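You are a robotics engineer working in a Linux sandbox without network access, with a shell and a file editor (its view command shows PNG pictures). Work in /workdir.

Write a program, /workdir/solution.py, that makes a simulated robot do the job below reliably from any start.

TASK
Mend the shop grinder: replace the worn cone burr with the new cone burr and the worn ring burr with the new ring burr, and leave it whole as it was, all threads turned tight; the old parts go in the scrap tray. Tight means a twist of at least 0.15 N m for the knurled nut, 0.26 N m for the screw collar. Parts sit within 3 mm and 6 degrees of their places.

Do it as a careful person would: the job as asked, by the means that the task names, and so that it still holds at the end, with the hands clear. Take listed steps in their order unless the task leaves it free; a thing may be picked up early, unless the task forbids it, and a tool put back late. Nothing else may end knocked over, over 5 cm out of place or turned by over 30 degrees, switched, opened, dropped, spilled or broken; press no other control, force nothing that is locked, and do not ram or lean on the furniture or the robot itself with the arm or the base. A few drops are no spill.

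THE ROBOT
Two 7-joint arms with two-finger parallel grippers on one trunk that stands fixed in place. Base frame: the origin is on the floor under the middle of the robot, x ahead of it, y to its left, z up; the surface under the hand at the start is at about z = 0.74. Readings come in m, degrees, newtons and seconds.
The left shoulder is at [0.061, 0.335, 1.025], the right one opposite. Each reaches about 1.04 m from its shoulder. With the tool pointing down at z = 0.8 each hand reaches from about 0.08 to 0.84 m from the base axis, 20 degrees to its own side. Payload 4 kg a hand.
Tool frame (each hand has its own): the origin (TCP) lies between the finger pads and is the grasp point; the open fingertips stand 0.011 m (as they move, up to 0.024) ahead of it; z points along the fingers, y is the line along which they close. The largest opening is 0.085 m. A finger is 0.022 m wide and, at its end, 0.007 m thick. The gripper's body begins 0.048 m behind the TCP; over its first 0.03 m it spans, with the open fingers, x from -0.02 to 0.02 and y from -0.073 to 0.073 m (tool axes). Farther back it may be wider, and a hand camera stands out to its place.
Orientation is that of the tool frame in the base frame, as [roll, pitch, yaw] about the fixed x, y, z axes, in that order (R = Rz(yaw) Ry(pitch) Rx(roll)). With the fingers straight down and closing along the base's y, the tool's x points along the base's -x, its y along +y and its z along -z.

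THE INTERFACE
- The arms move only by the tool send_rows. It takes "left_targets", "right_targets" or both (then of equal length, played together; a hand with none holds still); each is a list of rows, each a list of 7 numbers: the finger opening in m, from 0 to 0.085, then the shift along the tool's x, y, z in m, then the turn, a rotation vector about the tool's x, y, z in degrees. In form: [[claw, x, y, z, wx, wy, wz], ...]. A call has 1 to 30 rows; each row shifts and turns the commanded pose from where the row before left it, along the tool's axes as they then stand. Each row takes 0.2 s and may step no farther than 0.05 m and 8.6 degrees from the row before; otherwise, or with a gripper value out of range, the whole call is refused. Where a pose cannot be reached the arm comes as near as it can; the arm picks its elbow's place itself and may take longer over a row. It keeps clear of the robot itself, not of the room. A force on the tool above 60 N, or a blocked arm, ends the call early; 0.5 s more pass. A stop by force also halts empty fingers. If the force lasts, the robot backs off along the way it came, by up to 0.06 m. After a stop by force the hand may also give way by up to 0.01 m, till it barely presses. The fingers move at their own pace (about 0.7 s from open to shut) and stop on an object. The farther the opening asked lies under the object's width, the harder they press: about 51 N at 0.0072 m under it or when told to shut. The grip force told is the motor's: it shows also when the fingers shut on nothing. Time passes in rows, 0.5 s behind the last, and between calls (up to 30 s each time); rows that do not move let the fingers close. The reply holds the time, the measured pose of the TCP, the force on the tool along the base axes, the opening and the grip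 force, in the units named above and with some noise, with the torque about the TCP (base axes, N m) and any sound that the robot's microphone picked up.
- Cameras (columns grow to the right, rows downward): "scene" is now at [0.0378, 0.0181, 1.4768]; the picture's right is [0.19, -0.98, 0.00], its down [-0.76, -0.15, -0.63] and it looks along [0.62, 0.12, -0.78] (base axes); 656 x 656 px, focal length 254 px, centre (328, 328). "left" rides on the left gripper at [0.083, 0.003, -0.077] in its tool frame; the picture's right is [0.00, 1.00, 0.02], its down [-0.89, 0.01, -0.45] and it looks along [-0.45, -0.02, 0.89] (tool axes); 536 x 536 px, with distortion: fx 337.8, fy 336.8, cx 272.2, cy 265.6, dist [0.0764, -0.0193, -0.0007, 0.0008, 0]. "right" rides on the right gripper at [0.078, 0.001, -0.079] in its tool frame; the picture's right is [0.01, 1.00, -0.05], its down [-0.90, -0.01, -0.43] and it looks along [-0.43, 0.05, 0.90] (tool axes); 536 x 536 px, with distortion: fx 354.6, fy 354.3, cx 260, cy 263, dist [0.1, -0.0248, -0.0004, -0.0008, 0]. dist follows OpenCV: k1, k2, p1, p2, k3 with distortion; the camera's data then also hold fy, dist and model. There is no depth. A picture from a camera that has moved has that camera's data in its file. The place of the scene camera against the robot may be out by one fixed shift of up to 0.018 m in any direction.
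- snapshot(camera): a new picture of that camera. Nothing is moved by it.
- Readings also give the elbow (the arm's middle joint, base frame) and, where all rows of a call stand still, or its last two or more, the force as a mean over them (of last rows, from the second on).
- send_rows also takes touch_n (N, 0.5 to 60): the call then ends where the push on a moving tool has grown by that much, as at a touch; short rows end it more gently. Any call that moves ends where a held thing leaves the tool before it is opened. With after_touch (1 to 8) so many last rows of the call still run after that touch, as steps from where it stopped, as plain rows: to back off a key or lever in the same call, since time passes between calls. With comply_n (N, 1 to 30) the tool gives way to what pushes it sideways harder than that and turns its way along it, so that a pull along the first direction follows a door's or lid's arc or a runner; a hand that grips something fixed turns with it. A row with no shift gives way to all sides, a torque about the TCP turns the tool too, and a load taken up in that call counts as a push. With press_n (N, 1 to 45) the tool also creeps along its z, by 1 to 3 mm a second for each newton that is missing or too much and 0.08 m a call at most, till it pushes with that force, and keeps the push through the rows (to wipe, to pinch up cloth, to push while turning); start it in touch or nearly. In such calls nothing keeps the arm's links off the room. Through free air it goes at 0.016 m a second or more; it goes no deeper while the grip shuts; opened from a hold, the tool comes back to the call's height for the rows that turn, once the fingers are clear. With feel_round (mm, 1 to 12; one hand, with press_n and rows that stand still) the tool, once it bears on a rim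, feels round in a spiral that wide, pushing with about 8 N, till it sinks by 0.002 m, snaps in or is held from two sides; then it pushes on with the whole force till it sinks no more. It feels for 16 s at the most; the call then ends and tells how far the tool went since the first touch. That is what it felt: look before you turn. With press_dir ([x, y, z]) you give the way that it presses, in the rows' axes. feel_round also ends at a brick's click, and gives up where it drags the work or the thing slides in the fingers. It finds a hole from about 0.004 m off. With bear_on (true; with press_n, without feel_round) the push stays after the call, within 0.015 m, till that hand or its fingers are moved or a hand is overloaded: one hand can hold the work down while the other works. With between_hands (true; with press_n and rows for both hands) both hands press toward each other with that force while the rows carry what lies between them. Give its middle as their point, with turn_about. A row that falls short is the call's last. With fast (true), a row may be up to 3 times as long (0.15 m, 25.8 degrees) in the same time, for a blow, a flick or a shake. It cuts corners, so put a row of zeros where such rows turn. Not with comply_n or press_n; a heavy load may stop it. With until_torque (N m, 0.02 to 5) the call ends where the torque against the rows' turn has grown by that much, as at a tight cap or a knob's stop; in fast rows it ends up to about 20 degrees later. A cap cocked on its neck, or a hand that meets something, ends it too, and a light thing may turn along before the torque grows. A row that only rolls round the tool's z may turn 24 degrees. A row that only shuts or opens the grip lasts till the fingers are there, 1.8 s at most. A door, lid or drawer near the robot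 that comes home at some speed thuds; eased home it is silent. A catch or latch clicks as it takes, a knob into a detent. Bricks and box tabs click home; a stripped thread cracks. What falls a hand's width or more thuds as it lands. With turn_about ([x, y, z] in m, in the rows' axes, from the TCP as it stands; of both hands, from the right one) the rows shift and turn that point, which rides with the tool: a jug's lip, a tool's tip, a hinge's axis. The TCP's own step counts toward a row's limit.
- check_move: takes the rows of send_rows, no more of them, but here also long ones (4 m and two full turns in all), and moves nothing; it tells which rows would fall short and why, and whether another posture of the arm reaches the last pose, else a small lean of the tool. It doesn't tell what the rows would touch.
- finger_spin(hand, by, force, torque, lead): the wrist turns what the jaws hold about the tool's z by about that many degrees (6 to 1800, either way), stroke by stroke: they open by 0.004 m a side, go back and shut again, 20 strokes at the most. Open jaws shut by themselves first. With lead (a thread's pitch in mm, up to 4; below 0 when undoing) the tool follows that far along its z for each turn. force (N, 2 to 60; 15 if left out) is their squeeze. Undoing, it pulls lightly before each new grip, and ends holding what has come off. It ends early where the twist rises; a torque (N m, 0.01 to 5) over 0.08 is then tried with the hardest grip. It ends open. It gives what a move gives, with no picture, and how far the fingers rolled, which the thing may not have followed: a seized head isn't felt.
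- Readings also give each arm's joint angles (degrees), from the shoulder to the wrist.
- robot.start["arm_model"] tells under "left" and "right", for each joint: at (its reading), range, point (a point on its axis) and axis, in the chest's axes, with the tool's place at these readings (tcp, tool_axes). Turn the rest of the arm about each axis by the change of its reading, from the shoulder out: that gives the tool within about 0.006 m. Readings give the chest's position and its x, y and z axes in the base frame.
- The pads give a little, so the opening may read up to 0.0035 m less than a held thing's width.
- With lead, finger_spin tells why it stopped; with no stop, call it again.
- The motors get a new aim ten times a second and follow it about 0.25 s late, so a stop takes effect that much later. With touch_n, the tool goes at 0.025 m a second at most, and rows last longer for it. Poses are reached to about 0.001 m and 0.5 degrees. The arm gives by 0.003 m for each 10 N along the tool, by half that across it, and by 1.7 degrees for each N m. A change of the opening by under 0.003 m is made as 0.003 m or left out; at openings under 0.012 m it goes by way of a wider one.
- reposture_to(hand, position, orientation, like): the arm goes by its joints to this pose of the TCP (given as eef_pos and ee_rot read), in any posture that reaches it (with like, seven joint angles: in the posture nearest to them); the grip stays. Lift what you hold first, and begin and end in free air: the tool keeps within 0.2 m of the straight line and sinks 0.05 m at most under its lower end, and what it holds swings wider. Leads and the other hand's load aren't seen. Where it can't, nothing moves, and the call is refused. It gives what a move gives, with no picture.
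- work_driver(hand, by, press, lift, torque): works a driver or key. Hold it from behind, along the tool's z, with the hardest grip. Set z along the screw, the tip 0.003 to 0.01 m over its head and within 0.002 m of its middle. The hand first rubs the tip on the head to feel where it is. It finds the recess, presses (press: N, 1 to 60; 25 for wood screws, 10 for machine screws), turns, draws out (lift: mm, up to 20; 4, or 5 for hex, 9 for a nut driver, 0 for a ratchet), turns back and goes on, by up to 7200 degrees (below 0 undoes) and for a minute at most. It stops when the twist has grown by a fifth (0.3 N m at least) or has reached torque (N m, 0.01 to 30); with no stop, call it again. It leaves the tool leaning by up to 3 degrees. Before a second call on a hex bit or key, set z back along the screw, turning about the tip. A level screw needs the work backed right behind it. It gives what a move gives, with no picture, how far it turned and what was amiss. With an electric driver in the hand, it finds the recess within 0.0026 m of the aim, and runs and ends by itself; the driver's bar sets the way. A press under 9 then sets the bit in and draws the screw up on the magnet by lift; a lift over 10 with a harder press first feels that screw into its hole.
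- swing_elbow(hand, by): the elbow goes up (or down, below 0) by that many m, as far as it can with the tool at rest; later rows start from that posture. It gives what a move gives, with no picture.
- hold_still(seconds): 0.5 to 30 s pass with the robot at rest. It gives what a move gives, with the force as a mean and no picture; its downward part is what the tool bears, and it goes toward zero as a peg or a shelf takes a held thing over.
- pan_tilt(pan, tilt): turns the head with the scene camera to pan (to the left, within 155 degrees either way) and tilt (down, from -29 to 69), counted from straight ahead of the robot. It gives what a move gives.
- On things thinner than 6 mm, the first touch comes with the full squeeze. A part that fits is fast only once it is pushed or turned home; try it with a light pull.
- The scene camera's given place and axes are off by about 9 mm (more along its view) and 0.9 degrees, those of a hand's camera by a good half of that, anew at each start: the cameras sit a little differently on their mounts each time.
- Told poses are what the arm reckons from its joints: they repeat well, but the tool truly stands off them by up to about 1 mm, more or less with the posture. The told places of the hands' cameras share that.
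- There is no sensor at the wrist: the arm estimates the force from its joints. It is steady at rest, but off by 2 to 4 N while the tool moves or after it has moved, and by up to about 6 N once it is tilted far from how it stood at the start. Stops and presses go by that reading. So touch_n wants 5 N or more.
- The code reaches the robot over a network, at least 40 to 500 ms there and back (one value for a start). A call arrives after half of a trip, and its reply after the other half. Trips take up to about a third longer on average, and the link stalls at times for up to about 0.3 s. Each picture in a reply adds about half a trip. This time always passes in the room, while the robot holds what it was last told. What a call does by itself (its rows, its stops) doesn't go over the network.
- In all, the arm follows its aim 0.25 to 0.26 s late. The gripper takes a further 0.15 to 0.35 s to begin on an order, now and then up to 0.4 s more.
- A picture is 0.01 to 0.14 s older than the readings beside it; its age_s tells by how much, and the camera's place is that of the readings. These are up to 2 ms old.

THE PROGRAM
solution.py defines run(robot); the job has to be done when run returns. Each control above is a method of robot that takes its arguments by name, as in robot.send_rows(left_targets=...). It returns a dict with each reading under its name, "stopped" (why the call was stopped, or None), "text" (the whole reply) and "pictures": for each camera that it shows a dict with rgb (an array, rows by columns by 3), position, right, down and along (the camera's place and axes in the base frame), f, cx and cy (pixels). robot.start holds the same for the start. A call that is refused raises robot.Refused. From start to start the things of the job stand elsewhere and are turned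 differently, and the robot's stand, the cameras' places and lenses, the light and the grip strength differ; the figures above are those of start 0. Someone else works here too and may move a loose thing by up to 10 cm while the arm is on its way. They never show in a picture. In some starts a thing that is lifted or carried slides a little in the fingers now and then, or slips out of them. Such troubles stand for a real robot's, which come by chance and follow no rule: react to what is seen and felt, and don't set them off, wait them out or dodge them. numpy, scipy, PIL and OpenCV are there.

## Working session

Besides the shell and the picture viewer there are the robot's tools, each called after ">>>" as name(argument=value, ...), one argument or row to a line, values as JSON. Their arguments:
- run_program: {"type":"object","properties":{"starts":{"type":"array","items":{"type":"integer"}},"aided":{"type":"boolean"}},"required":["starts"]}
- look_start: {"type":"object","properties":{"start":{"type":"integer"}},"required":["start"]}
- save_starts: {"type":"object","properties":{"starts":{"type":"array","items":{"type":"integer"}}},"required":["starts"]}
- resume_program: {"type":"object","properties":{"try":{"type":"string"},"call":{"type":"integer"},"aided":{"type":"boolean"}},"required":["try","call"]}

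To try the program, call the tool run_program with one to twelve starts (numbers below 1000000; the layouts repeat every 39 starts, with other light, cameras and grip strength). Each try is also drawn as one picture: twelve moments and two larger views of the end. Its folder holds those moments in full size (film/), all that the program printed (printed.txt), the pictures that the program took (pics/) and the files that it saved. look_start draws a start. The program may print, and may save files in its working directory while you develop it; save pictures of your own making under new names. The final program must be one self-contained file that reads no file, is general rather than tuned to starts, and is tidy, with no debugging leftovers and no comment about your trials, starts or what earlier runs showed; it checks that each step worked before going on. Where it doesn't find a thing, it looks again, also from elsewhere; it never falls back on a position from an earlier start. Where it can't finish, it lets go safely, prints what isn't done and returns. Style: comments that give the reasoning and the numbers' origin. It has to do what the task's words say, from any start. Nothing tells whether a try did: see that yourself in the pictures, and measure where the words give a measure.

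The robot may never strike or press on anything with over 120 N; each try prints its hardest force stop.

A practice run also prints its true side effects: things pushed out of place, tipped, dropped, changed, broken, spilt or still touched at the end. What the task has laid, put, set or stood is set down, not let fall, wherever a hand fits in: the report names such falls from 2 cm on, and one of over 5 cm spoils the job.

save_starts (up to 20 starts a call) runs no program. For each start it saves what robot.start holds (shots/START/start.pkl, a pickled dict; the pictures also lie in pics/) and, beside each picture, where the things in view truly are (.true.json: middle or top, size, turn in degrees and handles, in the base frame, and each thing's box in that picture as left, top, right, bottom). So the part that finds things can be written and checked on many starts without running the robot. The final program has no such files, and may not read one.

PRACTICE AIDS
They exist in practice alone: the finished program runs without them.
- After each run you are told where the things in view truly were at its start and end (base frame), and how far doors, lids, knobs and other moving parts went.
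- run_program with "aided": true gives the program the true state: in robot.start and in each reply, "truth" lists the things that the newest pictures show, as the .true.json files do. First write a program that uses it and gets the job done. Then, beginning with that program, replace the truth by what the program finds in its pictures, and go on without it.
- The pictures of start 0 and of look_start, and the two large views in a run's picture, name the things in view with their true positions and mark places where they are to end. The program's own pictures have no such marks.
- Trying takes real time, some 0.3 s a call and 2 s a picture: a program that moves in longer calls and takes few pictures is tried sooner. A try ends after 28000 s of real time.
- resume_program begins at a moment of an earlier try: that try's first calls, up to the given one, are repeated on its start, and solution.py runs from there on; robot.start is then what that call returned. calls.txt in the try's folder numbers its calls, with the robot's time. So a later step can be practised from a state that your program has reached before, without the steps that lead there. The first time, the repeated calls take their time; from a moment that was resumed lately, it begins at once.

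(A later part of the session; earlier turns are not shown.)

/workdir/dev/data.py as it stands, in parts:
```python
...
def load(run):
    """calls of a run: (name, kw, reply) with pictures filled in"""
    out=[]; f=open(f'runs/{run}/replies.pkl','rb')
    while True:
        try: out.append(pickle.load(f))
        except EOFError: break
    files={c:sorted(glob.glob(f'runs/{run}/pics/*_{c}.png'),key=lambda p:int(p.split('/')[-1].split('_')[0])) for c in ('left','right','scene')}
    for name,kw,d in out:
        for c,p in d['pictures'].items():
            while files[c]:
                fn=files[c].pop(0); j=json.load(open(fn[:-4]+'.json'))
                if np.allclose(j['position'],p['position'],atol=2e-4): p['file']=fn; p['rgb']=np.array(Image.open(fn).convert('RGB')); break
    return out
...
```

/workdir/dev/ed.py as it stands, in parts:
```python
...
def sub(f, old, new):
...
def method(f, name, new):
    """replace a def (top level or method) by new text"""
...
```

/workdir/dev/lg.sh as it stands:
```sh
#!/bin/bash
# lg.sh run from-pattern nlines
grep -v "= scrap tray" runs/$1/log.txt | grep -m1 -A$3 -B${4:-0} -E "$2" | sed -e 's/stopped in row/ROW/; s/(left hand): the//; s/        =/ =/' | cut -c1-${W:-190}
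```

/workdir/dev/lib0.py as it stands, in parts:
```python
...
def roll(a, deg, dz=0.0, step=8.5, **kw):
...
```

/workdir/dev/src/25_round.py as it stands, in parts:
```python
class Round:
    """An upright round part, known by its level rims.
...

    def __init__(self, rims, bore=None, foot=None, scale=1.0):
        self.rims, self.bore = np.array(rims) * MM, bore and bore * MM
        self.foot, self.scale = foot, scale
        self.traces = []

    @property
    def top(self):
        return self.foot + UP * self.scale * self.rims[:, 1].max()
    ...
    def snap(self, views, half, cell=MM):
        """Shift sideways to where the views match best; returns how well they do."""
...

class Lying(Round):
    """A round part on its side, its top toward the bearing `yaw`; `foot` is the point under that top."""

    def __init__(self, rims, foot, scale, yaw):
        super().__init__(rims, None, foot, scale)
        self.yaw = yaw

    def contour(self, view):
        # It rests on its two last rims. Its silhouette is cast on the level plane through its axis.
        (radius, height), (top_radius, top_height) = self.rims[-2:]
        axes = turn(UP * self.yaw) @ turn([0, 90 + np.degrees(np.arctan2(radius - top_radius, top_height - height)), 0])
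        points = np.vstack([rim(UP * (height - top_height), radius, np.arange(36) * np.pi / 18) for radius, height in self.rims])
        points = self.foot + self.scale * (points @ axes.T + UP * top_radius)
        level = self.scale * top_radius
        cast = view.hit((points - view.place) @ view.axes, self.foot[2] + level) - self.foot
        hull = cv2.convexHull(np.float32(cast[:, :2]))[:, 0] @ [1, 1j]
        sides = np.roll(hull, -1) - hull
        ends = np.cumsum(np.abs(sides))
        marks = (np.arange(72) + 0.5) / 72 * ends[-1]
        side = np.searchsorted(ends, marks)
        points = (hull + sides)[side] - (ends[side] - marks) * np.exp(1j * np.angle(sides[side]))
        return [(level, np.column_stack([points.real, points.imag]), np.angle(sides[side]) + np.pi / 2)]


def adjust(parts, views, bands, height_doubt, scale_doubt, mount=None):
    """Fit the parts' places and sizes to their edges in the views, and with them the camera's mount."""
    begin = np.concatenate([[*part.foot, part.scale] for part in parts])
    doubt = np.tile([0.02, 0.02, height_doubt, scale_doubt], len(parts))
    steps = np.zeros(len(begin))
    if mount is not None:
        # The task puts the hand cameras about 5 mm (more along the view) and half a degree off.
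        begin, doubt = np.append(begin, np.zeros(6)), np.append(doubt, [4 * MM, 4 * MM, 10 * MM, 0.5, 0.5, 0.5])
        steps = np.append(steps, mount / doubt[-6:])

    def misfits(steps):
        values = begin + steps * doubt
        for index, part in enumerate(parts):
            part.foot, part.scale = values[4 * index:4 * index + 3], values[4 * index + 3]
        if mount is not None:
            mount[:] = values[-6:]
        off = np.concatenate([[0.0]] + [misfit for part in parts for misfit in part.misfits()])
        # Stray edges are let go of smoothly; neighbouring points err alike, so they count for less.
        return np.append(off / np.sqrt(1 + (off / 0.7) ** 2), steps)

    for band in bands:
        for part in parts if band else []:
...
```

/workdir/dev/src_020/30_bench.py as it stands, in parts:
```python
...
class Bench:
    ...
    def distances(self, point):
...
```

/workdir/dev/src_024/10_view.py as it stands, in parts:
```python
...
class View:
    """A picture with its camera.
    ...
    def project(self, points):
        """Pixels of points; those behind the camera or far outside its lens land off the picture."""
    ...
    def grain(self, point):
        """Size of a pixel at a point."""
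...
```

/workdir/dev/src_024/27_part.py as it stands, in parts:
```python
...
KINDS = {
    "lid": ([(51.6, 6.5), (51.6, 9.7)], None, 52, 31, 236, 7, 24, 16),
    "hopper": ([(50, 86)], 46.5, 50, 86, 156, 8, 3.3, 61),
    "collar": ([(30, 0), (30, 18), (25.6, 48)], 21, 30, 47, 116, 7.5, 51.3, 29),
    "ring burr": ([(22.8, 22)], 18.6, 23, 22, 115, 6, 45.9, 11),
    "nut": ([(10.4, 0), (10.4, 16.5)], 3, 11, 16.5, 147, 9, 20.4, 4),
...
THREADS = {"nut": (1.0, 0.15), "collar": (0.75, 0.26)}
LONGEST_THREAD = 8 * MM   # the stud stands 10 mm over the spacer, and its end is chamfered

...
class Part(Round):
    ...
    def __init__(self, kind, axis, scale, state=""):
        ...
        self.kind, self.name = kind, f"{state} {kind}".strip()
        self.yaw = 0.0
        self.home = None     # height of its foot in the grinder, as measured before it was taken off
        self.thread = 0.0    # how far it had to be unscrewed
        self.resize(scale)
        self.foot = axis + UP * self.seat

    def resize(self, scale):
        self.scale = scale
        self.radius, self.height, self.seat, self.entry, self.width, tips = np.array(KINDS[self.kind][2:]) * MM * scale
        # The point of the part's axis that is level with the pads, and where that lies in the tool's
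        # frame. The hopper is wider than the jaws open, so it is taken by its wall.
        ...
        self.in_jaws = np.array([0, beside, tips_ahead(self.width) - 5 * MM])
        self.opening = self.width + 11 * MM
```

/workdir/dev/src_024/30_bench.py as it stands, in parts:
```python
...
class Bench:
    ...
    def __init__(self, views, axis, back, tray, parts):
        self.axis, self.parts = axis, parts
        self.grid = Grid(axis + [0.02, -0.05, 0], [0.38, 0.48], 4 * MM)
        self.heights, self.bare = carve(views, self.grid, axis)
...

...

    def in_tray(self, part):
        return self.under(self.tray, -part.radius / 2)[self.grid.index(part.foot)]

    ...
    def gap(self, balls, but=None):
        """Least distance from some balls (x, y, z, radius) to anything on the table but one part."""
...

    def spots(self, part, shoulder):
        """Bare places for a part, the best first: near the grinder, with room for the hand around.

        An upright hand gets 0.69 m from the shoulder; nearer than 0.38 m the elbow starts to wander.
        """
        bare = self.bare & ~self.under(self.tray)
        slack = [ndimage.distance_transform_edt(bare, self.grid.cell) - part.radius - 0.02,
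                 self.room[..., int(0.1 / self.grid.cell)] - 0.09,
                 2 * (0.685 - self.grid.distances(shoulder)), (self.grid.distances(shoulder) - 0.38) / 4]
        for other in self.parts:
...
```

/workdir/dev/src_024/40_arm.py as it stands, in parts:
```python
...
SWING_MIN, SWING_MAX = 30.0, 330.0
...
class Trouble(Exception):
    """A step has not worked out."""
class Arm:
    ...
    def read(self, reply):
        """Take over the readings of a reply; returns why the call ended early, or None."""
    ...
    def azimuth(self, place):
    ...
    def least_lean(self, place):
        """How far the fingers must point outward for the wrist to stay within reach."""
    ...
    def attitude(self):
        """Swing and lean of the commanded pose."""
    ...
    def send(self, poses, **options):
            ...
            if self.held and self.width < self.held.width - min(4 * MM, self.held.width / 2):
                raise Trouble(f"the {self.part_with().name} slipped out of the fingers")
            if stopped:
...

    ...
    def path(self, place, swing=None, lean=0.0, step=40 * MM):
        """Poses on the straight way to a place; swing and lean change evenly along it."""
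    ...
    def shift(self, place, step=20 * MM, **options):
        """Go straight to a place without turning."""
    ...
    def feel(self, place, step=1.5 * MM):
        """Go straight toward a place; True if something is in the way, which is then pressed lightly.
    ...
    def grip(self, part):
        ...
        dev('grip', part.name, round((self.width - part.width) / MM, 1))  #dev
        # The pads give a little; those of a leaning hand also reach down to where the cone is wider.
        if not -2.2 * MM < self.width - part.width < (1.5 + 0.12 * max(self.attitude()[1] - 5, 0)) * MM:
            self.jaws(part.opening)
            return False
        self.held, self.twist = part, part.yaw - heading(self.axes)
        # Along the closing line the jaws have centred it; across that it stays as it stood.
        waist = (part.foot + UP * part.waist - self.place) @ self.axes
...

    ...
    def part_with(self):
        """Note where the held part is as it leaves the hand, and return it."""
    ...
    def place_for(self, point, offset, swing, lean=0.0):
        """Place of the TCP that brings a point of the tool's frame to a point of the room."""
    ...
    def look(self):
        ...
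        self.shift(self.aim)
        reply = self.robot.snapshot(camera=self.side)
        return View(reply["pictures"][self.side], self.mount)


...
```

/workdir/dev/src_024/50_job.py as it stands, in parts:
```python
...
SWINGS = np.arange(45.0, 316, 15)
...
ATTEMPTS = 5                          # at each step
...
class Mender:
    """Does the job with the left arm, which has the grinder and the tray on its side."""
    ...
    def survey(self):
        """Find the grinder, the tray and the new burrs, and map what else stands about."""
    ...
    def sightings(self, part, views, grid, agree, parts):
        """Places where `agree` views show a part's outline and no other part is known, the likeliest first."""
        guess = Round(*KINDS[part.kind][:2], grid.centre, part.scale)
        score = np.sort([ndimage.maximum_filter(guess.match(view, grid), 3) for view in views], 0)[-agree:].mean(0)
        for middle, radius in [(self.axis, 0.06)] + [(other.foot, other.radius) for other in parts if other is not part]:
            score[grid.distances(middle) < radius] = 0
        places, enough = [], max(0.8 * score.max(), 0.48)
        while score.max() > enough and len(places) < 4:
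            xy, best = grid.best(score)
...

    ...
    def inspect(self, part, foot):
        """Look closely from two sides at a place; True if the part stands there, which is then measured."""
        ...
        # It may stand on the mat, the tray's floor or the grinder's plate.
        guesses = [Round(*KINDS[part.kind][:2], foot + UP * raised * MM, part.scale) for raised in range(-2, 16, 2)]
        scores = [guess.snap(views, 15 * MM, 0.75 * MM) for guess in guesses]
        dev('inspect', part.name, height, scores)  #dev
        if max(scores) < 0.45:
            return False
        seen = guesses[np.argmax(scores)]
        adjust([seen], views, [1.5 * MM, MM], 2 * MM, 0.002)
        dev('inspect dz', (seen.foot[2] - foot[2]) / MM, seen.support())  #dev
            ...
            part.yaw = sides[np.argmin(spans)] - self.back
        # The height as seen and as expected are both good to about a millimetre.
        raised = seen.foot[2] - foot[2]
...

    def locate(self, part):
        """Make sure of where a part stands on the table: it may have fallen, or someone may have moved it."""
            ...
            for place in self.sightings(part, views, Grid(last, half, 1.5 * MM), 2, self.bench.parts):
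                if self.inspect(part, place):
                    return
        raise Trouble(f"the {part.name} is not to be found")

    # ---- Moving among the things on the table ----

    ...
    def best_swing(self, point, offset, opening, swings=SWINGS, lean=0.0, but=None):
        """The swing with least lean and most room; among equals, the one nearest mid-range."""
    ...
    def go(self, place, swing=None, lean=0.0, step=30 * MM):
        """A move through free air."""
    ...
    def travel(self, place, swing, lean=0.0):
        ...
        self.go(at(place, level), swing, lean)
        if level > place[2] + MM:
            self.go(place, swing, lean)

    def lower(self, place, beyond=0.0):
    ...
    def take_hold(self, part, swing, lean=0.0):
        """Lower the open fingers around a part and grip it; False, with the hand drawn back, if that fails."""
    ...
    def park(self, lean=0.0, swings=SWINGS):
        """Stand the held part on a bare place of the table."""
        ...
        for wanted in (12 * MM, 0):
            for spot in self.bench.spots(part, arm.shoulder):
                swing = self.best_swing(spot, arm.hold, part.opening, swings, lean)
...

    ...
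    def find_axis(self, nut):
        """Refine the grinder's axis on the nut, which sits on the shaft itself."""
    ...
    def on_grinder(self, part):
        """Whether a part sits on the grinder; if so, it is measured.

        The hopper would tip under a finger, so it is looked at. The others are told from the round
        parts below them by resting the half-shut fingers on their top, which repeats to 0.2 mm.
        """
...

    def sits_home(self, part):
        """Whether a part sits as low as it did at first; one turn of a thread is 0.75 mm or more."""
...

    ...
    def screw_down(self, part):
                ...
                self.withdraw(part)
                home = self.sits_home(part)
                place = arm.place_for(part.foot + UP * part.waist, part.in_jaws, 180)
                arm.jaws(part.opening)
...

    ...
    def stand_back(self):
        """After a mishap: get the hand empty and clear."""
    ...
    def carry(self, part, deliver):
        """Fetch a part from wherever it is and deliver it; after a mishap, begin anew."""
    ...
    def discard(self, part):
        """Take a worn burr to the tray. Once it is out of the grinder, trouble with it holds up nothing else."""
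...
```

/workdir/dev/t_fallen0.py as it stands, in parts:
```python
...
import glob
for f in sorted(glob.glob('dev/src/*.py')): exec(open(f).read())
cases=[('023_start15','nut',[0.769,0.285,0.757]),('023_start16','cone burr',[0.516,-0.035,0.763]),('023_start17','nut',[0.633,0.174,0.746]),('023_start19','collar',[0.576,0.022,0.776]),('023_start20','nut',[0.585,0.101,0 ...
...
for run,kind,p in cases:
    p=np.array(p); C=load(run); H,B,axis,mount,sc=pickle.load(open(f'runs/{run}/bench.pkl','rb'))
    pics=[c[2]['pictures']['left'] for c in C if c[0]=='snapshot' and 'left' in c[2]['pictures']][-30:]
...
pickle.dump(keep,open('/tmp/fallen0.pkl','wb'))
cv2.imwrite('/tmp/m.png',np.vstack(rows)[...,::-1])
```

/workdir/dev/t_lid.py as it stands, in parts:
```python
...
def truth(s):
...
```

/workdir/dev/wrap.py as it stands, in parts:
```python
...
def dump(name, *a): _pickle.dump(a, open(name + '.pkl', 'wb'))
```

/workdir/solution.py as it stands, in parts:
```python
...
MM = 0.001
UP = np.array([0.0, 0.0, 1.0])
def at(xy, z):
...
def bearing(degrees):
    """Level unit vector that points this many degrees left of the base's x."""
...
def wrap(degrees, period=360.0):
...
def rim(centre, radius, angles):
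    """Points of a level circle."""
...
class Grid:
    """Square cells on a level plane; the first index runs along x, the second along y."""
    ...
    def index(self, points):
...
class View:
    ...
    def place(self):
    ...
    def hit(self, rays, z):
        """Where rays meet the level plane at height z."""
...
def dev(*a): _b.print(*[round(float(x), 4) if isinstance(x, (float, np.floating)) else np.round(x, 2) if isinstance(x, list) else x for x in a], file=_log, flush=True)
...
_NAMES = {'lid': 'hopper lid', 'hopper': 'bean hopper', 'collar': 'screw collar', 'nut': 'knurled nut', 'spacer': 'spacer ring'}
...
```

```bash
cd /workdir && cat > /tmp/e3.py <<'E'
import sys,re; sys.path.insert(0,'dev')
from ed import *
p='dev/src/25_round.py'; s=open(p).read(); a=s.index('class Lying'); b=s.index('def adjust')
s=s[:a]+'''class Upturned(Round):
    """A round part that stands on its top; `bore` is the hole in its foot."""

    face = "top"

    def __init__(self, rims, bore, foot, scale):
        super().__init__([(radius, rims[-1][1] - height) for radius, height in rims], bore, foot, scale)


class Lying(Round):
    """A round part on its side, with its top toward the bearing `yaw`; `foot` is the point under its middle."""

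    face = "side"

    def __init__(self, rims, yaw, foot, scale):
        super().__init__(rims, None, foot, scale)
        self.yaw = yaw

    def contour(self, view):
        """Its silhouette, cast on the level plane through its middle. It rests on its two last rims."""
        (low_radius, low), (top_radius, top) = self.rims[-2:] * self.scale
        slope = np.arctan2(low_radius - top_radius, top - low)
        level = top_radius + np.sin(slope) * top / 2
        points = np.vstack([rim(UP * (height - top / 2), radius, np.arange(36) * np.pi / 18)
                            for radius, height in self.rims * self.scale])
        points = self.foot + UP * level + Rotation.from_euler("yz", [np.pi / 2 + slope, np.radians(self.yaw)]).apply(points)
        cast = view.hit((points - view.place) @ view.axes, self.foot[2] + level) - self.foot
        corners = cv2.convexHull(np.float32(cast[:, :2]))[:, 0]
        sides = corners - np.roll(corners, 1, 0)
        ends = np.cumsum(np.linalg.norm(sides, axis=1))
        marks = (np.arange(72) + 0.5) / 72 * ends[-1]
        points = np.transpose([np.interp(marks, ends, column, period=ends[-1]) for column in corners.T])
        return [(level, points, np.arctan2(sides[:, 0], -sides[:, 1])[np.searchsorted(ends, marks)])]

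    def match(self, view, grid):
        """The silhouette changes with the line of sight, so a wide grid is done tile by tile."""
        def tile(xy):
            foot = at(xy, self.foot[2])
            return Lying(self.rims / MM, self.yaw, foot, self.scale).match(view, Grid(foot, 30 * grid.cell, grid.cell))

        if max(grid.shape) <= 61:
            return super().match(view, grid)
        tiles = Grid(grid.centre, np.array(grid.shape) * grid.cell / 2, 61 * grid.cell)
        score = np.block([[tile(xy) for xy in row] for row in tiles.xy])
        i, j = (np.array(score.shape) - grid.shape) // 2
        return score[i:i + grid.shape[0], j:j + grid.shape[1]]


'''+s[b:]
open(p,'w').write(s)
sub('25_round.py','''    def __init__(self, rims, bore=None, foot=None, scale=1.0):''','''    face = "foot"   # what it rests on

    def __init__(self, rims, bore=None, foot=None, scale=1.0):''')

sub('27_part.py','''LONGEST_THREAD =''','''# The bore in the foot (mm) of the parts that can be stood up again and are not the same both ways up.
UNDERSIDES = {"collar": 27, "ring burr": 15.6, "cone burr": None}
LONGEST_THREAD =''')
sub('27_part.py','''        self.opening = self.width + 11 * MM
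''','''        self.opening = self.width + 11 * MM

    def rest(self, face):
        """Take on the measures for resting on its "foot", "side" or "top"; None after a fall."""
        self.resize(self.scale)
        self.face = face
        # From the middle to the edge over which it is tipped onto its next face.
        self.edge = (self.height if face == "side" else self.width) / 2
        if face == "side":
            # The fingers are 22 mm wide and must not stand out past its foot.
            self.in_jaws[0] = self.edge - max(self.waist, 12 * MM)
            self.height, self.waist = 2 * self.radius, 0.375 * self.width
        elif face == "top":
            self.waist = self.height - 7 * MM
        if face in ("side", "top"):
            self.opening = 2 * self.radius + 13 * MM

    def poses(self, foot, step):
        """The ways in which it may rest at a place; those on its side differ by `step` degrees."""
        rims, bore, radius = KINDS[self.kind][:3]
        poses = [Round(rims, bore, foot, self.scale)]
        if self.face != "foot" and self.kind not in ("lid", "hopper"):
            rims = rims if len(rims) > 1 else [(radius, 0)] + rims
            poses += [Lying(rims, yaw, foot, self.scale) for yaw in range(0, 360 if self.kind in UNDERSIDES else 180, step)]
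            if self.kind in UNDERSIDES:
                poses.append(Upturned(rims, UNDERSIDES[self.kind], foot, self.scale))
        return poses
''')
sub('27_part.py','''        self.resize(scale)
        self.foot = axis''','''        self.scale = scale
        self.rest("foot")
        self.foot = axis''')

sub('40_arm.py','''                raise Trouble(f"the {self.part_with().name} slipped''','''                self.held.rest(None)
                raise Trouble(f"the {self.part_with().name} slipped''')
sub('40_arm.py','''        # The pads give a little; those of a leaning hand also reach down to where the cone is wider.
        if not -2.2 * MM < self.width - part.width < (1.5 + 0.12 * max(self.attitude()[1] - 5, 0)) * MM:
''','''        # The pads give a little; those of a leaning hand also reach down to where the cone is wider.
        widest = part.width + 0.12 * MM * max(self.attitude()[1] - 5, 0)
        if part.face in ("side", "top"):
            widest = 2 * part.radius + MM
        if not part.width - 2.2 * MM < self.width < widest + 1.5 * MM:
''')

sub('30_bench.py','''    def spots(self, part, shoulder):''','''    def spots(self, part, shoulder, lean):''')
sub('30_bench.py','''nearer than 0.38 m the elbow starts to wander.
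        """
''','''nearer than 0.38 m the elbow starts to wander.
        A leaning hand has its wrist nearer the shoulder, and so must be farther out.
        """
        nearest = 0.38 + 0.2 * np.sin(np.radians(lean))
''')
sub('30_bench.py','''(self.grid.distances(shoulder) - 0.38) / 4]''','''(self.grid.distances(shoulder) - nearest) / (1 if lean > 50 else 4)]''')
sub('30_bench.py','''        self.axis, self.parts = axis, parts
''','''        self.views, self.axis, self.parts = views, axis, parts
''')
sub('30_bench.py','''    def in_tray(self, part):''','''    def was_there(self, shape):
        """Whether the pictures for the map already show this outline at its place."""
        near = Grid(shape.foot, 3 * MM, 1.5 * MM)
        return sum(shape.match(view, near).max() > 0.45 for view in self.views) >= 2

    def in_tray(self, part):''')

sub('50_job.py','''        guess = Round(*KINDS[part.kind][:2], grid.centre, part.scale)
        score = np.sort([ndimage.maximum_filter(guess.match(view, grid), 3) for view in views], 0)[-agree:].mean(0)
''','''        score = np.zeros(grid.shape)
        for pose in part.poses(grid.centre, 15):
            matches = [ndimage.maximum_filter(pose.match(view, grid), 3) for view in views]
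            score = np.maximum(score, np.sort(matches, 0)[-agree:].mean(0))
''')
sub('50_job.py','''        places, enough = [], max(0.8 * score.max(), 0.48)
        while score.max() > enough and len(places) < 4:''','''        places, enough = [], max(0.8 * score.max(), 0.48) if part.face == "foot" else 0.42
        while score.max() > enough and len(places) < 5:''')
sub('50_job.py','''        guesses = [Round(*KINDS[part.kind][:2], foot + UP * raised * MM, part.scale) for raised in range(-2, 16, 2)]
        scores = [guess.snap(views, 15 * MM, 0.75 * MM) for guess in guesses]
        dev('inspect', part.name, height, scores)  #dev
        if max(scores) < 0.45:
            return False
        seen = guesses[np.argmax(scores)]
''','''        poses = [pose for raised in range(-2, 18, 2) for pose in part.poses(foot + UP * raised * MM, 6)]
        scores = [pose.snap(views, 15 * MM, 0.75 * MM) for pose in poses]
        dev('inspect', part.name, height, [s for s, p in zip(scores, poses) if p.face == 'foot'], {f: round(max(s for s, p in zip(scores, poses) if p.face == f), 2).item() for f in {p.face for p in poses}})  #dev
        seen = poses[np.argmax(scores)]
        if max(scores) < 0.45 or (seen.face != "foot" and self.bench.was_there(seen)):
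            return False
        if seen.face != "foot":
            part.rest(seen.face)
            part.foot, part.yaw = seen.foot, seen.yaw
            dev('FALLEN', part.name, part.face, part.foot, part.yaw)  #dev
            return True
''')
sub('50_job.py','''        # The height as seen and as expected''','''        part.rest("foot")
        # The height as seen and as expected''')
sub('25_round.py','''        self.traces = []

    @property
    def top''','''        self.yaw, self.traces = 0.0, []

    @property
    def top''')
sub('27_part.py','''        self.yaw = 0.0
''','')
sub('50_job.py','''                if self.inspect(part, place):
                    return
        raise''','''                if self.inspect(part, place):
                    return
            if number:
                part.rest(None)   # it may have been knocked over
        raise''')
sub('50_job.py','''        if level > place[2] + MM:
            self.go(place, swing, lean)
''','''        if level < place[2] + MM:
            return
        if self.gap(place, arm.aim_axes, opening) > 0:
            self.go(place, swing, lean)
        elif arm.feel(place, 5 * MM):
            arm.shift(arm.aim + UP * 10 * MM)
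''')
method('50_job.py','pick_up','''
    def approach(self, part, missed):
        """Swing and lean for taking a part from the table; the hand leans only where reach or room demand it."""
        arm = self.arm
        waist = part.foot + UP * part.waist
        swings = SWINGS
        if part.face == "side":
            # The jaws close across it, if possible with the camera over its top.
            swings = (part.yaw - arm.azimuth(waist) + np.array([180, 0])) % 360
            swings = swings[(swings > SWING_MIN) & (swings < SWING_MAX)]
        elif part.kind in ("lid", "hopper"):
            # The wrist must have enough of its turn left to put these back the way they were.
            swings = swings[np.abs(wrap(swings + arm.azimuth(waist) - arm.azimuth(self.axis) - part.yaw - 180)) < 135]
        if missed and part.face != "side":
            swings = swings[np.abs(wrap(swings - missed, 180)) > 25]
        least = arm.least_lean(waist + UP * 0.025)
        ways = []
        for lean in np.arange(least, max(least + 1, 46), 15):
            # A standing part needs the closing line level.
            choices = [swings[:1], swings] if part.face == "side" else [[180]] if lean > 8 else [swings]
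            for choice in choices:
                swing = self.best_swing(waist, part.in_jaws, part.opening, choice, lean, part)
                room = self.room(arm.place_for(waist, part.in_jaws, swing, lean), swing, lean, part.opening, part)
                ways.append((min(room, 0) - 0.2 * MM * lean, swing, lean))
        return max(ways, key=lambda way: way[0])[1:]

    def pick_up(self, part):
        """Take a part from the table, so that both it and the hand are upright."""
        arm, missed = self.arm, None
        for _ in range(ATTEMPTS + 2):
            self.locate(part)
            swing, lean = self.approach(part, missed)
            if not self.take_hold(part, swing, lean):
                missed = swing
                continue
            self.go(arm.aim + UP * 0.02, swing, lean, 10 * MM)
            if part.face == "side" and part.kind in UNDERSIDES and abs(wrap(arm.twist)) < 90 and not lean:
                self.park(0, [75, 90, 270, 285])   # turned so that it can be taken from its other end
            elif lean:
                self.park(lean, [swing])           # where an upright hand gets at it
            elif part.face != "foot":
                self.tip_over(part)
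            else:
                return
        raise Trouble(f"the {part.name} could not be picked up")

    def tip_over(self, part):
        """Put a fallen part down on an edge and past its balance, so that it tips from its top onto its
        side, or from its side onto its foot. The ring burr balances at 62 and at 28 degrees."""
        arm = self.arm
        arm.hold = arm.hold - [part.edge, 0, 0]
        self.park(76 if part.face == "top" else 62, [180])
        part.foot = part.foot - 0.7 * part.radius * bearing(arm.azimuth(part.foot))
''')
sub('50_job.py','self.bench.spots(part, arm.shoulder)','self.bench.spots(part, arm.shoulder, lean)')
method('50_job.py','sits_home','''
    def sits_home(self, part, slack=1.5 * MM):
        """Whether a part sits as low as it did at first; the hopper's height is only seen, not felt."""
        return (self.on_grinder(part) and part.foot[2] < part.home + slack + MM * (part.kind == "hopper")
                and np.linalg.norm((part.foot - self.axis)[:2]) < 2.5 * MM)
''')
sub('50_job.py','''                home = self.sits_home(part)
''','''                # One turn is 0.75 mm or more; a stop that stays where it is needs less proof.
                home = self.sits_home(part, 0.45 * MM * max(stops, 1))
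''')
sub('50_job.py','which repeats to 0.2 mm','which repeats to 0.3 mm')
E
python /tmp/e3.py
cat > dev/drill.py <<'E'


# ---- dev: topple each part on purpose after it is parked, and have the program stand it up again ----
def _drill(self, part, rng):
    arm = self.arm
    for k in range(2 if part.kind in UNDERSIDES else 1):
        dev('DRILL', part.name, k)
        self.carry(part, lambda: None)
        for q in range(k + 1):
            # tip it the wrong way: foot -> side (-> top)
            arm.hold = arm.hold - [part.radius if q == 0 else part.edge, 0, 0]
            self.park(78 if q == 0 else 65, [180])
            part.foot = part.foot - 0.7 * part.radius * bearing(arm.azimuth(part.foot))
            part.rest(None)
            if q < k:
                for _ in range(3):
                    self.locate(part)
                    if part.face != 'side': break
                    part.yaw += 180
                    swing, lean = self.approach(part, None)
                    if not self.take_hold(part, swing, lean): continue
                    self.go(arm.aim + UP * 0.02, swing, lean, 10 * MM)
                    if abs(wrap(arm.twist)) > 90 and not lean: break
                    self.park(0, [75, 90, 270, 285])
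                if not arm.held: break
        dev('DRILL recover', part.name, k)
        self.carry(part, self.park)
        dev('DRILL done', part.name, k, self.robot.truth[_NAMES.get(part.name, part.name)].get('tilt'))
def _mend(self):
    rng = np.random.default_rng(1)
    old, new = self.survey()
    fresh = {part.kind: part for part in old + new}
    def drill(part):
        try: _drill(self, part, rng)
        except Trouble as t:
            dev('DRILL failed', part.name, t); self.stand_back()
    for part in new: drill(part)
    for part in old:
        if part.kind == "collar": self.find_axis(fresh["nut"])
        if fresh[part.kind] is part:
            self.carry(part, self.park)
            if part.kind in ('collar', 'nut', 'spacer'): drill(part)
        else: self.discard(part)
    for part in list(reversed(old))[:5]:
        fresh[part.kind].home = part.home
        self.carry(fresh[part.kind], self.put_on)
Mender.mend = _mend
def print(*a): dev('PRINT', *a)
E
dev/build.sh dev/drill.py; python -m pyflakes solution.py 2>&1 | head
```

```text
1599 solution.py
python3.13: No module named pyflakes
```

>>> run_program(
  starts=[32,33,35,36],
  aided=true,
)

```text
start 32: the program ran to its end; ended at 3087 s after 1601 calls; force stops 0; side effects: none; picture: runs/025_start32/film.png
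truly, at the start (base frame, m): new cone burr middle [0.467, 0.025, 0.751], turned -141.0 degrees; new ring burr middle [0.569, 0.029, 0.75], turned 54.0 degrees; bean hopper middle [0.504, 0.233, 0.945], turned -82.0 degrees; hopper lid middle [0.504, 0.233, 1.0], turned -82.0 degrees; screw collar middle [0.504, 0.233, 0.884], turned -82.0 degrees; scrap tray top [0.573, 0.467, 0.743], turned -90.0 degrees; outlet gate middle [0.442, -0.089, 0.78], turned -64.0 degrees; slotted block middle [0.442, -0.089, 0.75], turned -64.0 degrees; white bush middle [0.519, -0.14, 0.752], turned -79.0 degrees
truly, at the end (base frame, m): bean hopper middle [0.437, 0.384, 0.784], turned -75.0 degrees; finger guard middle [0.437, 0.384, 0.783], turned -75.0 degrees; hopper lid middle [0.681, 0.19, 0.755], turned 40.0 degrees; knurled nut middle [0.504, 0.233, 0.9], turned -180.0 degrees; screw collar middle [0.504, 0.233, 0.884], turned 25.0 degrees; worn cone burr middle [0.574, 0.431, 0.755], turned -73.0 degrees; worn ring burr middle [0.574, 0.487, 0.754], turned -112.0 degrees; scrap tray top [0.573, 0.467, 0.743], turned -90.0 degrees; scrap tray middle [0.573, 0.467, 0.754], turned -90.0 degrees; tumbler middle [0.338, 0.491, 0.785], turned 41.0 degrees; outlet gate middle [0.442, -0.089, 0.78], turned -64.0 degrees; star knob middle [0.614, -0.078, 0.755], turned -78.0 degrees; slotted block middle [0.442, -0.089, 0.75], turned -64.0 degrees; leaflet middle [0.845, 0.054, 0.863], turned -102.0 degrees; white bush middle [0.519, -0.14, 0.752], turned -79.0 degrees

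start 33: the program ran to its end; ended at 154 s after 88 calls; force stops 0; side effects: none; picture: runs/025_start33/film.png
truly, at the start (base frame, m): new cone burr middle [0.535, 0.129, 0.76], turned -25.0 degrees; new ring burr middle [0.634, 0.131, 0.759], turned 150.0 degrees; bean hopper middle [0.538, 0.251, 0.952], turned -82.0 degrees; hopper lid middle [0.538, 0.251, 1.006], turned -82.0 degrees; screw collar middle [0.538, 0.251, 0.891], turned -82.0 degrees; scrap tray top [0.623, 0.45, 0.752], turned -77.0 degrees; outlet gate middle [0.512, -0.113, 0.79], turned -113.0 degrees; slotted block middle [0.512, -0.113, 0.759], turned -113.0 degrees; white bush middle [0.596, -0.104, 0.761], turned -48.0 degrees
truly, at the end (base frame, m): new cone burr middle [0.535, 0.129, 0.76], turned -25.0 degrees; new ring burr middle [0.53, 0.02, 0.771], turned -122.0 degrees; bean hopper middle [0.538, 0.251, 0.952], turned -82.0 degrees; hopper lid middle [0.538, 0.251, 1.006], turned -82.0 degrees; screw collar middle [0.538, 0.251, 0.891], turned -82.0 degrees; scrap tray top [0.623, 0.45, 0.752], turned -77.0 degrees; outlet gate middle [0.512, -0.113, 0.79], turned -113.0 degrees; slotted block middle [0.512, -0.113, 0.759], turned -113.0 degrees; white bush middle [0.596, -0.104, 0.761], turned -48.0 degrees; star knob middle [0.706, -0.072, 0.762], turned -44.0 degrees; steel arm middle [0.58, -0.183, 0.766], turned 8.0 degrees; brass arm middle [0.542, -0.255, 0.768], turned 4.0 degrees; wooden ribs middle [0.604, -0.241, 0.751], turned -18.0 degrees; leaflet middle [0.844, 0.218, 0.876], turned -78.0 degrees

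start 35: the program ran to its end; ended at 1324 s after 777 calls; force stops 0; side effects: none; picture: runs/025_start35/film.png
truly, at the start (base frame, m): new cone burr middle [0.535, 0.033, 0.753], turned 14.0 degrees; new ring burr middle [0.766, 0.089, 0.752], turned 137.0 degrees; bean hopper middle [0.658, 0.115, 0.944], turned -93.0 degrees; hopper lid middle [0.658, 0.115, 0.998], turned -93.0 degrees; screw collar middle [0.658, 0.115, 0.883], turned -93.0 degrees; scrap tray top [0.768, 0.284, 0.745], turned -79.0 degrees; outlet gate middle [0.52, -0.226, 0.783], turned -42.0 degrees; chaff brush middle [0.607, -0.096, 0.841], turned -84.0 degrees; slotted block middle [0.52, -0.226, 0.752], turned -42.0 degrees
truly, at the end (base frame, m): new cone burr middle [0.614, 0.262, 0.754], turned 96.0 degrees; new ring burr middle [0.766, 0.089, 0.752], turned 137.0 degrees; bean hopper middle [0.658, 0.116, 0.944], turned -93.0 degrees; hopper lid middle [0.658, 0.117, 0.998], turned -92.0 degrees; screw collar middle [0.658, 0.115, 0.883], turned -93.0 degrees; scrap tray top [0.768, 0.284, 0.745], turned -79.0 degrees; scrap tray middle [0.768, 0.284, 0.757], turned -79.0 degrees; chaff brush middle [0.607, -0.096, 0.841], turned -84.0 degrees; outlet gate middle [0.52, -0.226, 0.783], turned -42.0 degrees; slotted block middle [0.52, -0.226, 0.752], turned -42.0 degrees; white bush middle [0.655, -0.233, 0.754], turned -105.0 degrees

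start 36: the program ran to its end; ended at 5125 s after 2748 calls; force stops 0; side effects: cs knob was pushed out of place; picture: runs/025_start36/film.png
truly, at the start (base frame, m): new cone burr middle [0.477, 0.089, 0.754], turned 44.0 degrees; new ring burr middle [0.595, 0.145, 0.753], turned -85.0 degrees; bean hopper middle [0.507, 0.256, 0.956], turned -78.0 degrees; hopper lid middle [0.507, 0.256, 1.012], turned -78.0 degrees; screw collar middle [0.507, 0.256, 0.892], turned -78.0 degrees; scrap tray top [0.553, 0.444, 0.745], turned -82.0 degrees
truly, at the end (base frame, m): new cone burr middle [0.554, 0.053, 0.755], turned 71.0 degrees; new ring burr middle [0.443, 0.401, 0.753], turned -68.0 degrees; spacer ring middle [0.359, 0.093, 0.745], turned 118.0 degrees; bean hopper middle [0.603, 0.041, 0.788], turned -55.0 degrees; finger guard middle [0.602, 0.041, 0.787], turned -55.0 degrees; hopper lid middle [0.695, 0.386, 0.758], turned -63.0 degrees; knurled nut middle [0.449, 0.484, 0.75], turned -62.0 degrees; screw collar middle [0.464, 0.008, 0.767], turned 133.0 degrees; worn cone burr middle [0.56, 0.409, 0.758], turned 30.0 degrees; worn ring burr middle [0.552, 0.464, 0.757], turned -23.0 degrees; scrap tray top [0.553, 0.444, 0.745], turned -82.0 degrees; outlet gate middle [0.525, -0.108, 0.783], turned -43.0 degrees; star knob middle [0.423, 0.125, 0.757], turned -22.0 degrees; slotted block middle [0.525, -0.108, 0.753], turned -43.0 degrees; white bush middle [0.593, -0.066, 0.754], turned -60.0 degrees
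```

```bash
cd /workdir; cat > dev/drl.py <<'E'
import re,sys,glob
N={'lid': 'hopper lid', 'hopper': 'bean hopper', 'collar': 'screw collar', 'nut': 'knurled nut', 'spacer': 'spacer ring'}
for f in sorted(glob.glob(f'runs/{sys.argv[1]}*/log.txt')):
    print('==',f); T={}; on=False; out=[]; quiet=0
    for n,l in enumerate(open(f),1):
        l=l.rstrip()
        m=re.match(r' += (.*) (\[.*?\]) yaw (\S+) tilt (\S+)',l)
        if m: T[m.group(1)]=m.group(4)
        if l.startswith('DRILL'):
            on='done' not in l and 'failed' not in l
            out.append(('\n' if on and 'recover' not in l else '')+('|R' if 'recover' in l else f'{n}:'+l[6:]))
        elif l.startswith('PRINT'): out.append('<'+l.split(', as ')[-1][:50]+'>')
        elif on and l.startswith('inspect') and ' dz' not in l:
            name=re.match(r'inspect ([a-z ]+) ',l).group(1); d=eval(l[l.index('{'):])
            out.append('.' if max(d.values())<0.42 else f"[{T.get(N.get(name,name))}:"+' '.join(f'{k[0]}{round(v*100)}' for k,v in sorted(d.items(),key=lambda x:-x[1]))+']')
        elif on and l.startswith('pick'): out.append('p%.0f/%.0f'%tuple(map(float,l.split()[-3:-1])))
        elif on and l.startswith('grip'): out.append('g'+l.split()[-1])
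        elif on and l.startswith('set '): out.append('s%.0f'%float(l.rstrip('] ').split()[-1])+('' if 'True' in l else 'F'))
        elif 'out of reach' in l or 'short' in l: out.append('!reach')
    print(' '.join(out)[:int(sys.argv[2]) if len(sys.argv)>2 else 2600])
E
python dev/drl.py 025; tail -5 runs/025_start33/log.txt | cut -c1-420
```

```text
== runs/025_start32/log.txt

90:new ring burr 0 [0:f69] p105/0 g-0.2 117:failed new ring burr there is no room for the new ring burr 
146:new cone burr 0 [0:f77] p180/0 g0.1 174:failed new cone burr there is no room for the new cone burr 
513:collar 0 [0:f73] p180/0 g0.3 s0 |R [99:s62 t27 f24] p179/15 g9.2 s-0 [99:s78 t32 f24] p178/0 g8.3 s0 [99:s71 t27 f23] p88/0 g9.2 s0 [99:s58 t27 f22] p88/0 g9.2 s0 [99:s72 t26 f23] p88/0 g8.3 s0 [99:s62 t26 f23] p88/0 g8.6 s-0 [99:s58 t26 f22] p88/0 g8.6 s-0 <the collar could not be picked up.> [99:s57 t28 f22] p88/0 g9.2 s0 [99:s65 t25 f22] p94/0 g7.5 s0 [99:s68 t27 f23] p88/0 g8.6 s0 [99:s64 t27 f22] p88/0 g8.3 s22 s22 s22 s22 . [134:t76 f46 s42] p135/0 g8.3 s-1 [99:s64 t28 f26] p178/15 g8.3 s0 [99:s63 t31 f24] p178/0 g-0.0 s4 <the collar could not be picked up.> [0:f77 s40 t37] p180/0 g0.3 s0 1383:done collar 0 0 
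1384:collar 1 [0:f72] p180/0 g0.3 s0 [99:s61 t28 f24] p178/15 g8.6 s4 [99:s64 t28 f22] p88/0 g9.2 s-2 |R [164:t80 f48 s48] p180/0 g8.6 s-0 [99:s63 t27 f25] p179/15 g7.9 s-0 [99:s58 t30 f25] p184/0 g-0.6 s4 [0:f74 s42 t38] p180/0 g-0.0 s1 1739:done collar 1 0 
1959:nut 0 [0:f80] p180/0 g-0.9 1987:failed nut there is no room for the nut 
2055:spacer 0 [0:f79] p135/0 g0.4 2084:failed spacer there is no room for the spacer <the spacer slipped out of the fingers.>
== runs/025_start33/log.txt

88:new ring burr 0 [0:f81] p165/0 g-0.1 s4 |R !reach <the arm was stopped (out of reach).> !reach <the arm was stopped (stopped in row 3 (left hand):> !reach <the arm was stopped (out of reach).> !reach <the arm was stopped (out of reach).> !reach <the arm was stopped (out of reach).> 159:failed new ring burr the new ring burr gave trouble 5 times !reach <the arm was stopped (out of reach). Not done: all > !reach !reach
== runs/025_start35/log.txt

95:new ring burr 0 [0:f92] p180/5 [0:f91] p150/5 [0:f90] p180/5 [0:f91] p150/5 [0:f92] p180/5 [0:f89] p150/5 [0:f90] p180/5 <the new ring burr could not be picked up.> [0:f91] p180/5 [0:f88] p150/5 [0:f89] p180/5 [0:f89] p150/5 [0:f90] p180/5 [0:f92] p150/5 [0:f92] p180/5 <the new ring burr could not be picked up.> [0:f90] p180/5 [0:f91] p210/5 [0:f89] p180/5 [0:f91] p150/5 [0:f91] p180/5 [0:f92] p150/5 [0:f91] p180/5 <the new ring burr could not be picked up.> [0:f92] p180/5 [0:f91] p150/5 [0:f91] p180/5 [0:f92] p150/5 [0:f89] p180/5 [0:f89] p150/5 [0:f92] p180/5 <the new ring burr could not be picked up.> [0:f91] p180/5 [0:f92] p150/5 [0:f92] p180/5 [0:f91] p150/5 [0:f90] p180/5 [0:f91] p210/5 [0:f92] p180/5 <the new ring burr could not be picked up.> 1348:failed new ring burr the new ring burr gave trouble 5 times 
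1351:new cone burr 0 [0:f73] p90/0 g-0.3 s12 s11 |R !reach <the arm was stopped (stopped in row 3 (left hand):> <the arm was stopped (stopped in row 2 (left hand):> <the arm was stopped (stopped in row 1 (left hand):> <the arm was stopped (stopped in row 2 (left hand):> <the arm was stopped (stopped in row 2 (left hand):> 1445:failed new cone burr the new cone burr gave trouble 5 times <the arm was stopped (stopped in row 2 (left hand):> !reach
== runs/025_start36/log.txt

86:new ring burr 0 [0:f60] p165/0 g0.2 s3 |R [90:s49 t24 f23] p181/0 g0.2 s1 [152:t59 f46 s36] p180/0 g0.2 s-0 [90:s55 t26 f23] p181/0 g0.2 s0 [90:s56 f26 t23] p284/0 g0.2 s-0 [90:s48 f25 t22] p284/0 g0.2 s1 [0:f80 t45 s37] p180/0 g0.2 s0 454:done new ring burr 0 0 
455:new ring burr 1 [0:f78] p180/0 g0.2 s2 [90:s54 t24 f23] p181/0 g0.2 s1 |R [155:t54 f45 s31] p165/0 g-0.7 s1 [90:s52 t24 f23] p181/0 g0.2 s1 [0:f83 t44 s35] p180/0 g0.2 s0 731:done new ring burr 1 0 
732:new cone burr 0 [0:f75] p180/0 g0.1 s10 s10 |R . [100:t71 f53 s43] [100:t47 s35 f28] [100:s44 f31 t24] [100:s45 t27 f23] [100:t74 f53 s44] [100:t47 s34 f29] p180/0 g10.0 s8 s8 . . . . . [100:t75 f54 s45] . . [100:s42 t28 f23] . . [100:t66 f52 s44] [100:s42 t29 f23] <the new cone burr is not to be found.> . . . [100:s45 t29 f21] . [100:s45 f31 t24] [100:t75 f53 s44] . . . . [100:t69 f51 s45] . . <the new cone burr is not to be found.> . . . . . . [100:s43 t28 f18] [100:t73 f53 s45] . . [100:s42 t27 f21] . [100:t66 f53 s44] . <the new cone burr is not to be found.> . . . . . [100:s45 t30 f20] [100:t76 f53 s43] . . [100:s42 t27 f23] . . [100:t69 f53 s43] . <the new cone burr is not to be found.> . . . [100:s44 t29 f24] . . [100:t75 f52 s44] . . [100:s42 t28 f19] . . [100:t67 f52 s44] <the new cone burr is not to be found.> 2155:failed new cone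 burr the new cone burr gave trouble 5 times 
2544:collar 0 [0:f75] p180/0 g0.4 !reach 2581:failed collar the arm was stopped (out of reach) 
2813:nut 0 [0:f77] p195/0 g0.3 2845:failed nut there is no room for the nut 
2915:spacer 0 [0:f69] p210/0 g-1.3 2943:failed spacer there is no room for the spacer <the new cone burr is not to be found.> <the new cone burr is not to be found.> <the new cone burr is not to be found.> <the new cone burr is not to be found.> <the new cone burr is not to be found.> <the new cone burr gave trouble 5 times. Not done: >
PRINT Stopped, as the arm was stopped (out of reach). Not done: all of it.
  86 send n=1 c=85.0  t=151.5 p=[0.5018 0.0407 0.8965] r=[-171.2 -78.5 -43.1] w=0.0853 g=0.0 F=[-0.4 1.5 -1.4] T=[-0.26 0.0 0.06] q3=-86.3  ['hardest press of base trunk or arm so far: 58 N']
  87 send n=9 c=85.0  t=152.7 p=[0.5029 0.0397 0.901] r=[-171.2 -78.5 -43.1] w=0.0853 g=0.0 F=[0.4 1.8 -1.7] T=[-0.22 -0.14 -0.01] q3=-86.2  ['left hand out of reach approached as far as the arm can: row 2 (row 2: joint 4 at its end (1 is at the shoulder); short by 0.004 m and 0.0 degrees)' 'hardest press of base trunk or arm so far: 58 N']
  88 send n=7 c=85.0  t=153.7 p=[0.5046 0.0391 0.9052] r=[-171.1 -78.4 -43.1] w=0.0853 g=0.0 F=[0.7 0.9 -1.1] T=[-0.19 0.0 0.05] q3=-86.4  ['left hand out of reach approached as far as the arm can: row 1 (row 1: joint 4 at its end (1 is at the shoulder); short by 0.033 m and 0.0 degrees)' 'hardest press of base trunk or arm so far: 58 N']
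real 16:34:13 140 cpu 11
```

```bash
cd /workdir && W=175 dev/lg.sh 025_start35 "^pick" 14 2; grep -h -m1 -B2 "hardest press" runs/025_start3[356]/log.txt | cut -c1-230; cat > dev/t_fallen1.py <<'E'
import sys,re,os; sys.path.insert(0,'dev')
from data import *
import glob
for f in sorted(glob.glob('dev/src/*.py')): exec(open(f).read())
N={'screw collar':'collar','knurled nut':'nut','spacer ring':'spacer','new cone burr':'cone burr','new ring burr':'ring burr','worn cone burr':'cone burr','worn ring burr':'ring burr'}
L=pickle.load(open('/tmp/fallen1.pkl','rb')) if os.path.exists('/tmp/fallen1.pkl') else []
for run in sys.argv[1:]:
    C=load(run); H,B,axis,mount,sc=pickle.load(open(f'runs/{run}/bench.pkl','rb')); G={}
    for c in C:
        if c[0]!='snapshot' or 'left' not in c[2]['pictures']: continue
        pic=c[2]['pictures']['left']
        for t in c[2].get('truth') or []:
            if t['name'] in N and t.get('tilt',0)>30 and np.linalg.norm(np.subtract(pic['position'],t['centre']))<0.26 and 'rgb' in pic:
                G.setdefault((t['name'],tuple(t['centre']),t['tilt']),[]).append(pic)
    for (name,p,tilt),pics in G.items():
        if len(pics)>=2: L.append((run,N[name],np.array(p),tilt,pics[:2],axis,mount,sc))
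pickle.dump(L,open('/tmp/fallen1.pkl','wb'))
ims=[]
for run,kind,p,tilt,pics,axis,mount,sc in sorted([l for l in L if l[0] in sys.argv],key=lambda l:(l[1],l[3]))[::-1]:
    print(run,kind,p,tilt,end=' | ')
    for pic in pics:
        v=View(pic,mount); q=v.project(p); h=int(KINDS[kind][2]*1.7*MM/v.grain(p))
        ims.append(cv2.resize(cv2.getRectSubPix(np.array(pic['rgb']),(2*h,2*h),tuple(map(float,q))),(200,200),interpolation=cv2.INTER_CUBIC))
ims=(ims+[np.zeros((200,200,3),np.uint8)]*8)[:min(32,(len(ims)+7)//8*8)]
cv2.imwrite('/tmp/m.png',np.vstack([np.hstack(ims[i:i+8]) for i in range(0,len(ims),8)])[...,::-1])
E
python dev/t_fallen1.py 025_start32 025_start36 023_start22
```

```text
inspect dz 0.055 [1. 1.]
VS new ring burr [0.7654 0.0887 0.7411] [-0.6 -0.3  0.1]
pick new ring burr 180.0 5.421 -0.0136
travel [0.7598 0.0906 0.8201] 180.0 5.421 level 0.327
  58 send n=2 c=57.9  t=100.5 p=[0.6834 0.1169 1.0679] r=[167.8 -12.5 27.1] w=0.0584 g=0.0 F=[3.2 -3.5 -1.7] T=[0.57 0.31 0.04] q3=17.7  
  59 send n=6 c=57.9  t=102.3 p=[0.7606 0.0911 1.068] r=[-179.7 -19.5 -19.5] w=0.0584 g=0.0 F=[2.7 -4.0 0.5] T=[0.47 0.32 0.1] q3=10.3  
  60 send n=30 c=57.9 {'touch_n': 6} t=109.1 p=[0.7609 0.0917 0.933] r=[-179.8 -19.4 -19.3] w=0.0584 g=0.1 F=[3.3 -2.7 -1.8] T=[0.38 0.33 -0.06] q3=9.0 ROW 30  force on the to
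  61 send n=1 c=57.9  t=109.9 p=[0.7608 0.0916 0.9328] r=[-179.8 -19.4 -19.3] w=0.0584 g=0.1 F=[3.3 -2.3 1.4] T=[0.37 0.59 -0.08] q3=9.0  
 = bean hopper [0.658, 0.115, 0.944] yaw -93.0 tilt 0 [0.899, 0.988]
 = hopper lid [0.658, 0.115, 0.997] yaw -93.0 tilt 0 [0.981, 1.014]
  62 send n=1 c=57.9  t=110.8 p=[0.7603 0.0913 0.9404] r=[-179.7 -19.5 -19.3] w=0.0584 g=0.4 F=[1.9 -3.8 -1.5] T=[0.5 0.29 -0.08] q3=9.1  
 = bean hopper [0.658, 0.115, 0.944] yaw -93.0 tilt 0 [0.9, 0.988]
 = hopper lid [0.657, 0.116, 0.998] yaw -93.0 tilt 0 [0.982, 1.014]
  63 send n=30 c=57.9 {'touch_n': 6} t=112.3 p=[0.7613 0.091 0.9331] r=[-179.7 -19.4 -19.3] w=0.0584 g=0.0 F=[3.5 -3.6 -0.1] T=[0.46 0.51 -0.04] q3=8.9 ROW 4  force on the too
 = bean hopper [0.658, 0.115, 0.944] yaw -93.0 tilt 0 [0.899, 0.988]
 = hopper lid [0.657, 0.116, 0.997] yaw -93.0 tilt 0 [0.981, 1.014]
  64 send n=1 c=57.9  t=113.2 p=[0.7609 0.0917 0.933] r=[-179.8 -19.4 -19.3] w=0.0584 g=0.2 F=[3.3 -3.8 2.4] T=[0.49 0.59 0.0] q3=8.9  
PRINT Beginning this step anew, as the arm was stopped (out of reach).
  76 send n=1 c=68.3  t=138.2 p=[0.4901 0.0409 0.8649] r=[-178.4 -77.9 -36.2] w=0.0685 g=0.0 F=[0.0 1.0 0.2] T=[-0.03 0.16 0.0] q3=-59.0  
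  77 send n=9 c=68.3  t=140.9 p=[0.4976 0.0438 0.8807] r=[-171.3 -78.4 -43.0] w=0.0685 g=0.1 F=[-0.8 1.7 -1.0] T=[-0.21 0.01 0.1] q3=-86.1 stopped in row 3 (left hand): the arm was blocked (upper arm on someth ['left hand out of r
--
PRINT Beginning this step anew, as the arm was stopped (stopped in row 3 (left hand): the arm was blocked (upper arm on something outside); the commanded pose is now the measured one).
  765 send n=1 c=43.4  t=1306.1 p=[0.5652 0.2679 0.8322] r=[-178.1 -76.4 -9.5] w=0.0439 g=0.0 F=[2.0 -4.7 -1.5] T=[0.13 0.03 0.36] q3=-19.8  
  766 send n=9 c=43.4  t=1307.9 p=[0.5666 0.2522 0.8395] r=[-176.4 -77.3 -12.8] w=0.0439 g=0.1 F=[1.1 -0.8 -2.3] T=[-0.06 -0.07 -0.07] q3=-19.2 stopped in row 2 (left hand): the arm was blocked (upper arm on someth ['the left uppe
025_start36 ring burr [0.609 0.082 0.766] 90 | 025_start36 ring burr [0.444 0.402 0.766] 90 | 025_start36 ring burr [0.445 0.399 0.766] 90 | 025_start36 ring burr [0.605 0.079 0.766] 90 | 025_start36 ring burr [0.602 0.08  0.766] 90 | 025_start36 cone burr [0.554 0.053 0.755] 100 | 025_start36 cone burr [0.56  0.052 0.755] 100 | 025_start32 collar [0.424 0.089 0.769] 99 | 025_start32 collar [0.633 0.024 0.769] 99 | 025_start32 collar [0.418 0.09  0.769] 99 | 025_start32 collar [0.629 0.026 0.769] 99 | 025_start32 collar [0.422 0.088 0.769] 99 | 025_start32 collar [0.633 0.027 0.769] 99 | 025_start32 collar [0.414 0.098 0.769] 99 | 025_start32 collar [0.423 0.092 0.769] 99 | 025_start32 collar [0.424 0.092 0.769] 99 | 025_start32 collar [0.424 0.091 0.769] 99 | 025_start32 collar [0.428 0.088 0.769] 99 | 025_start32 collar [0.421 0.093 0.769] 99 | 025_start32 collar [0.426 0.091 0.769] 99 | 025_start32 collar [0.628 0.026 0.769] 99 | 
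```

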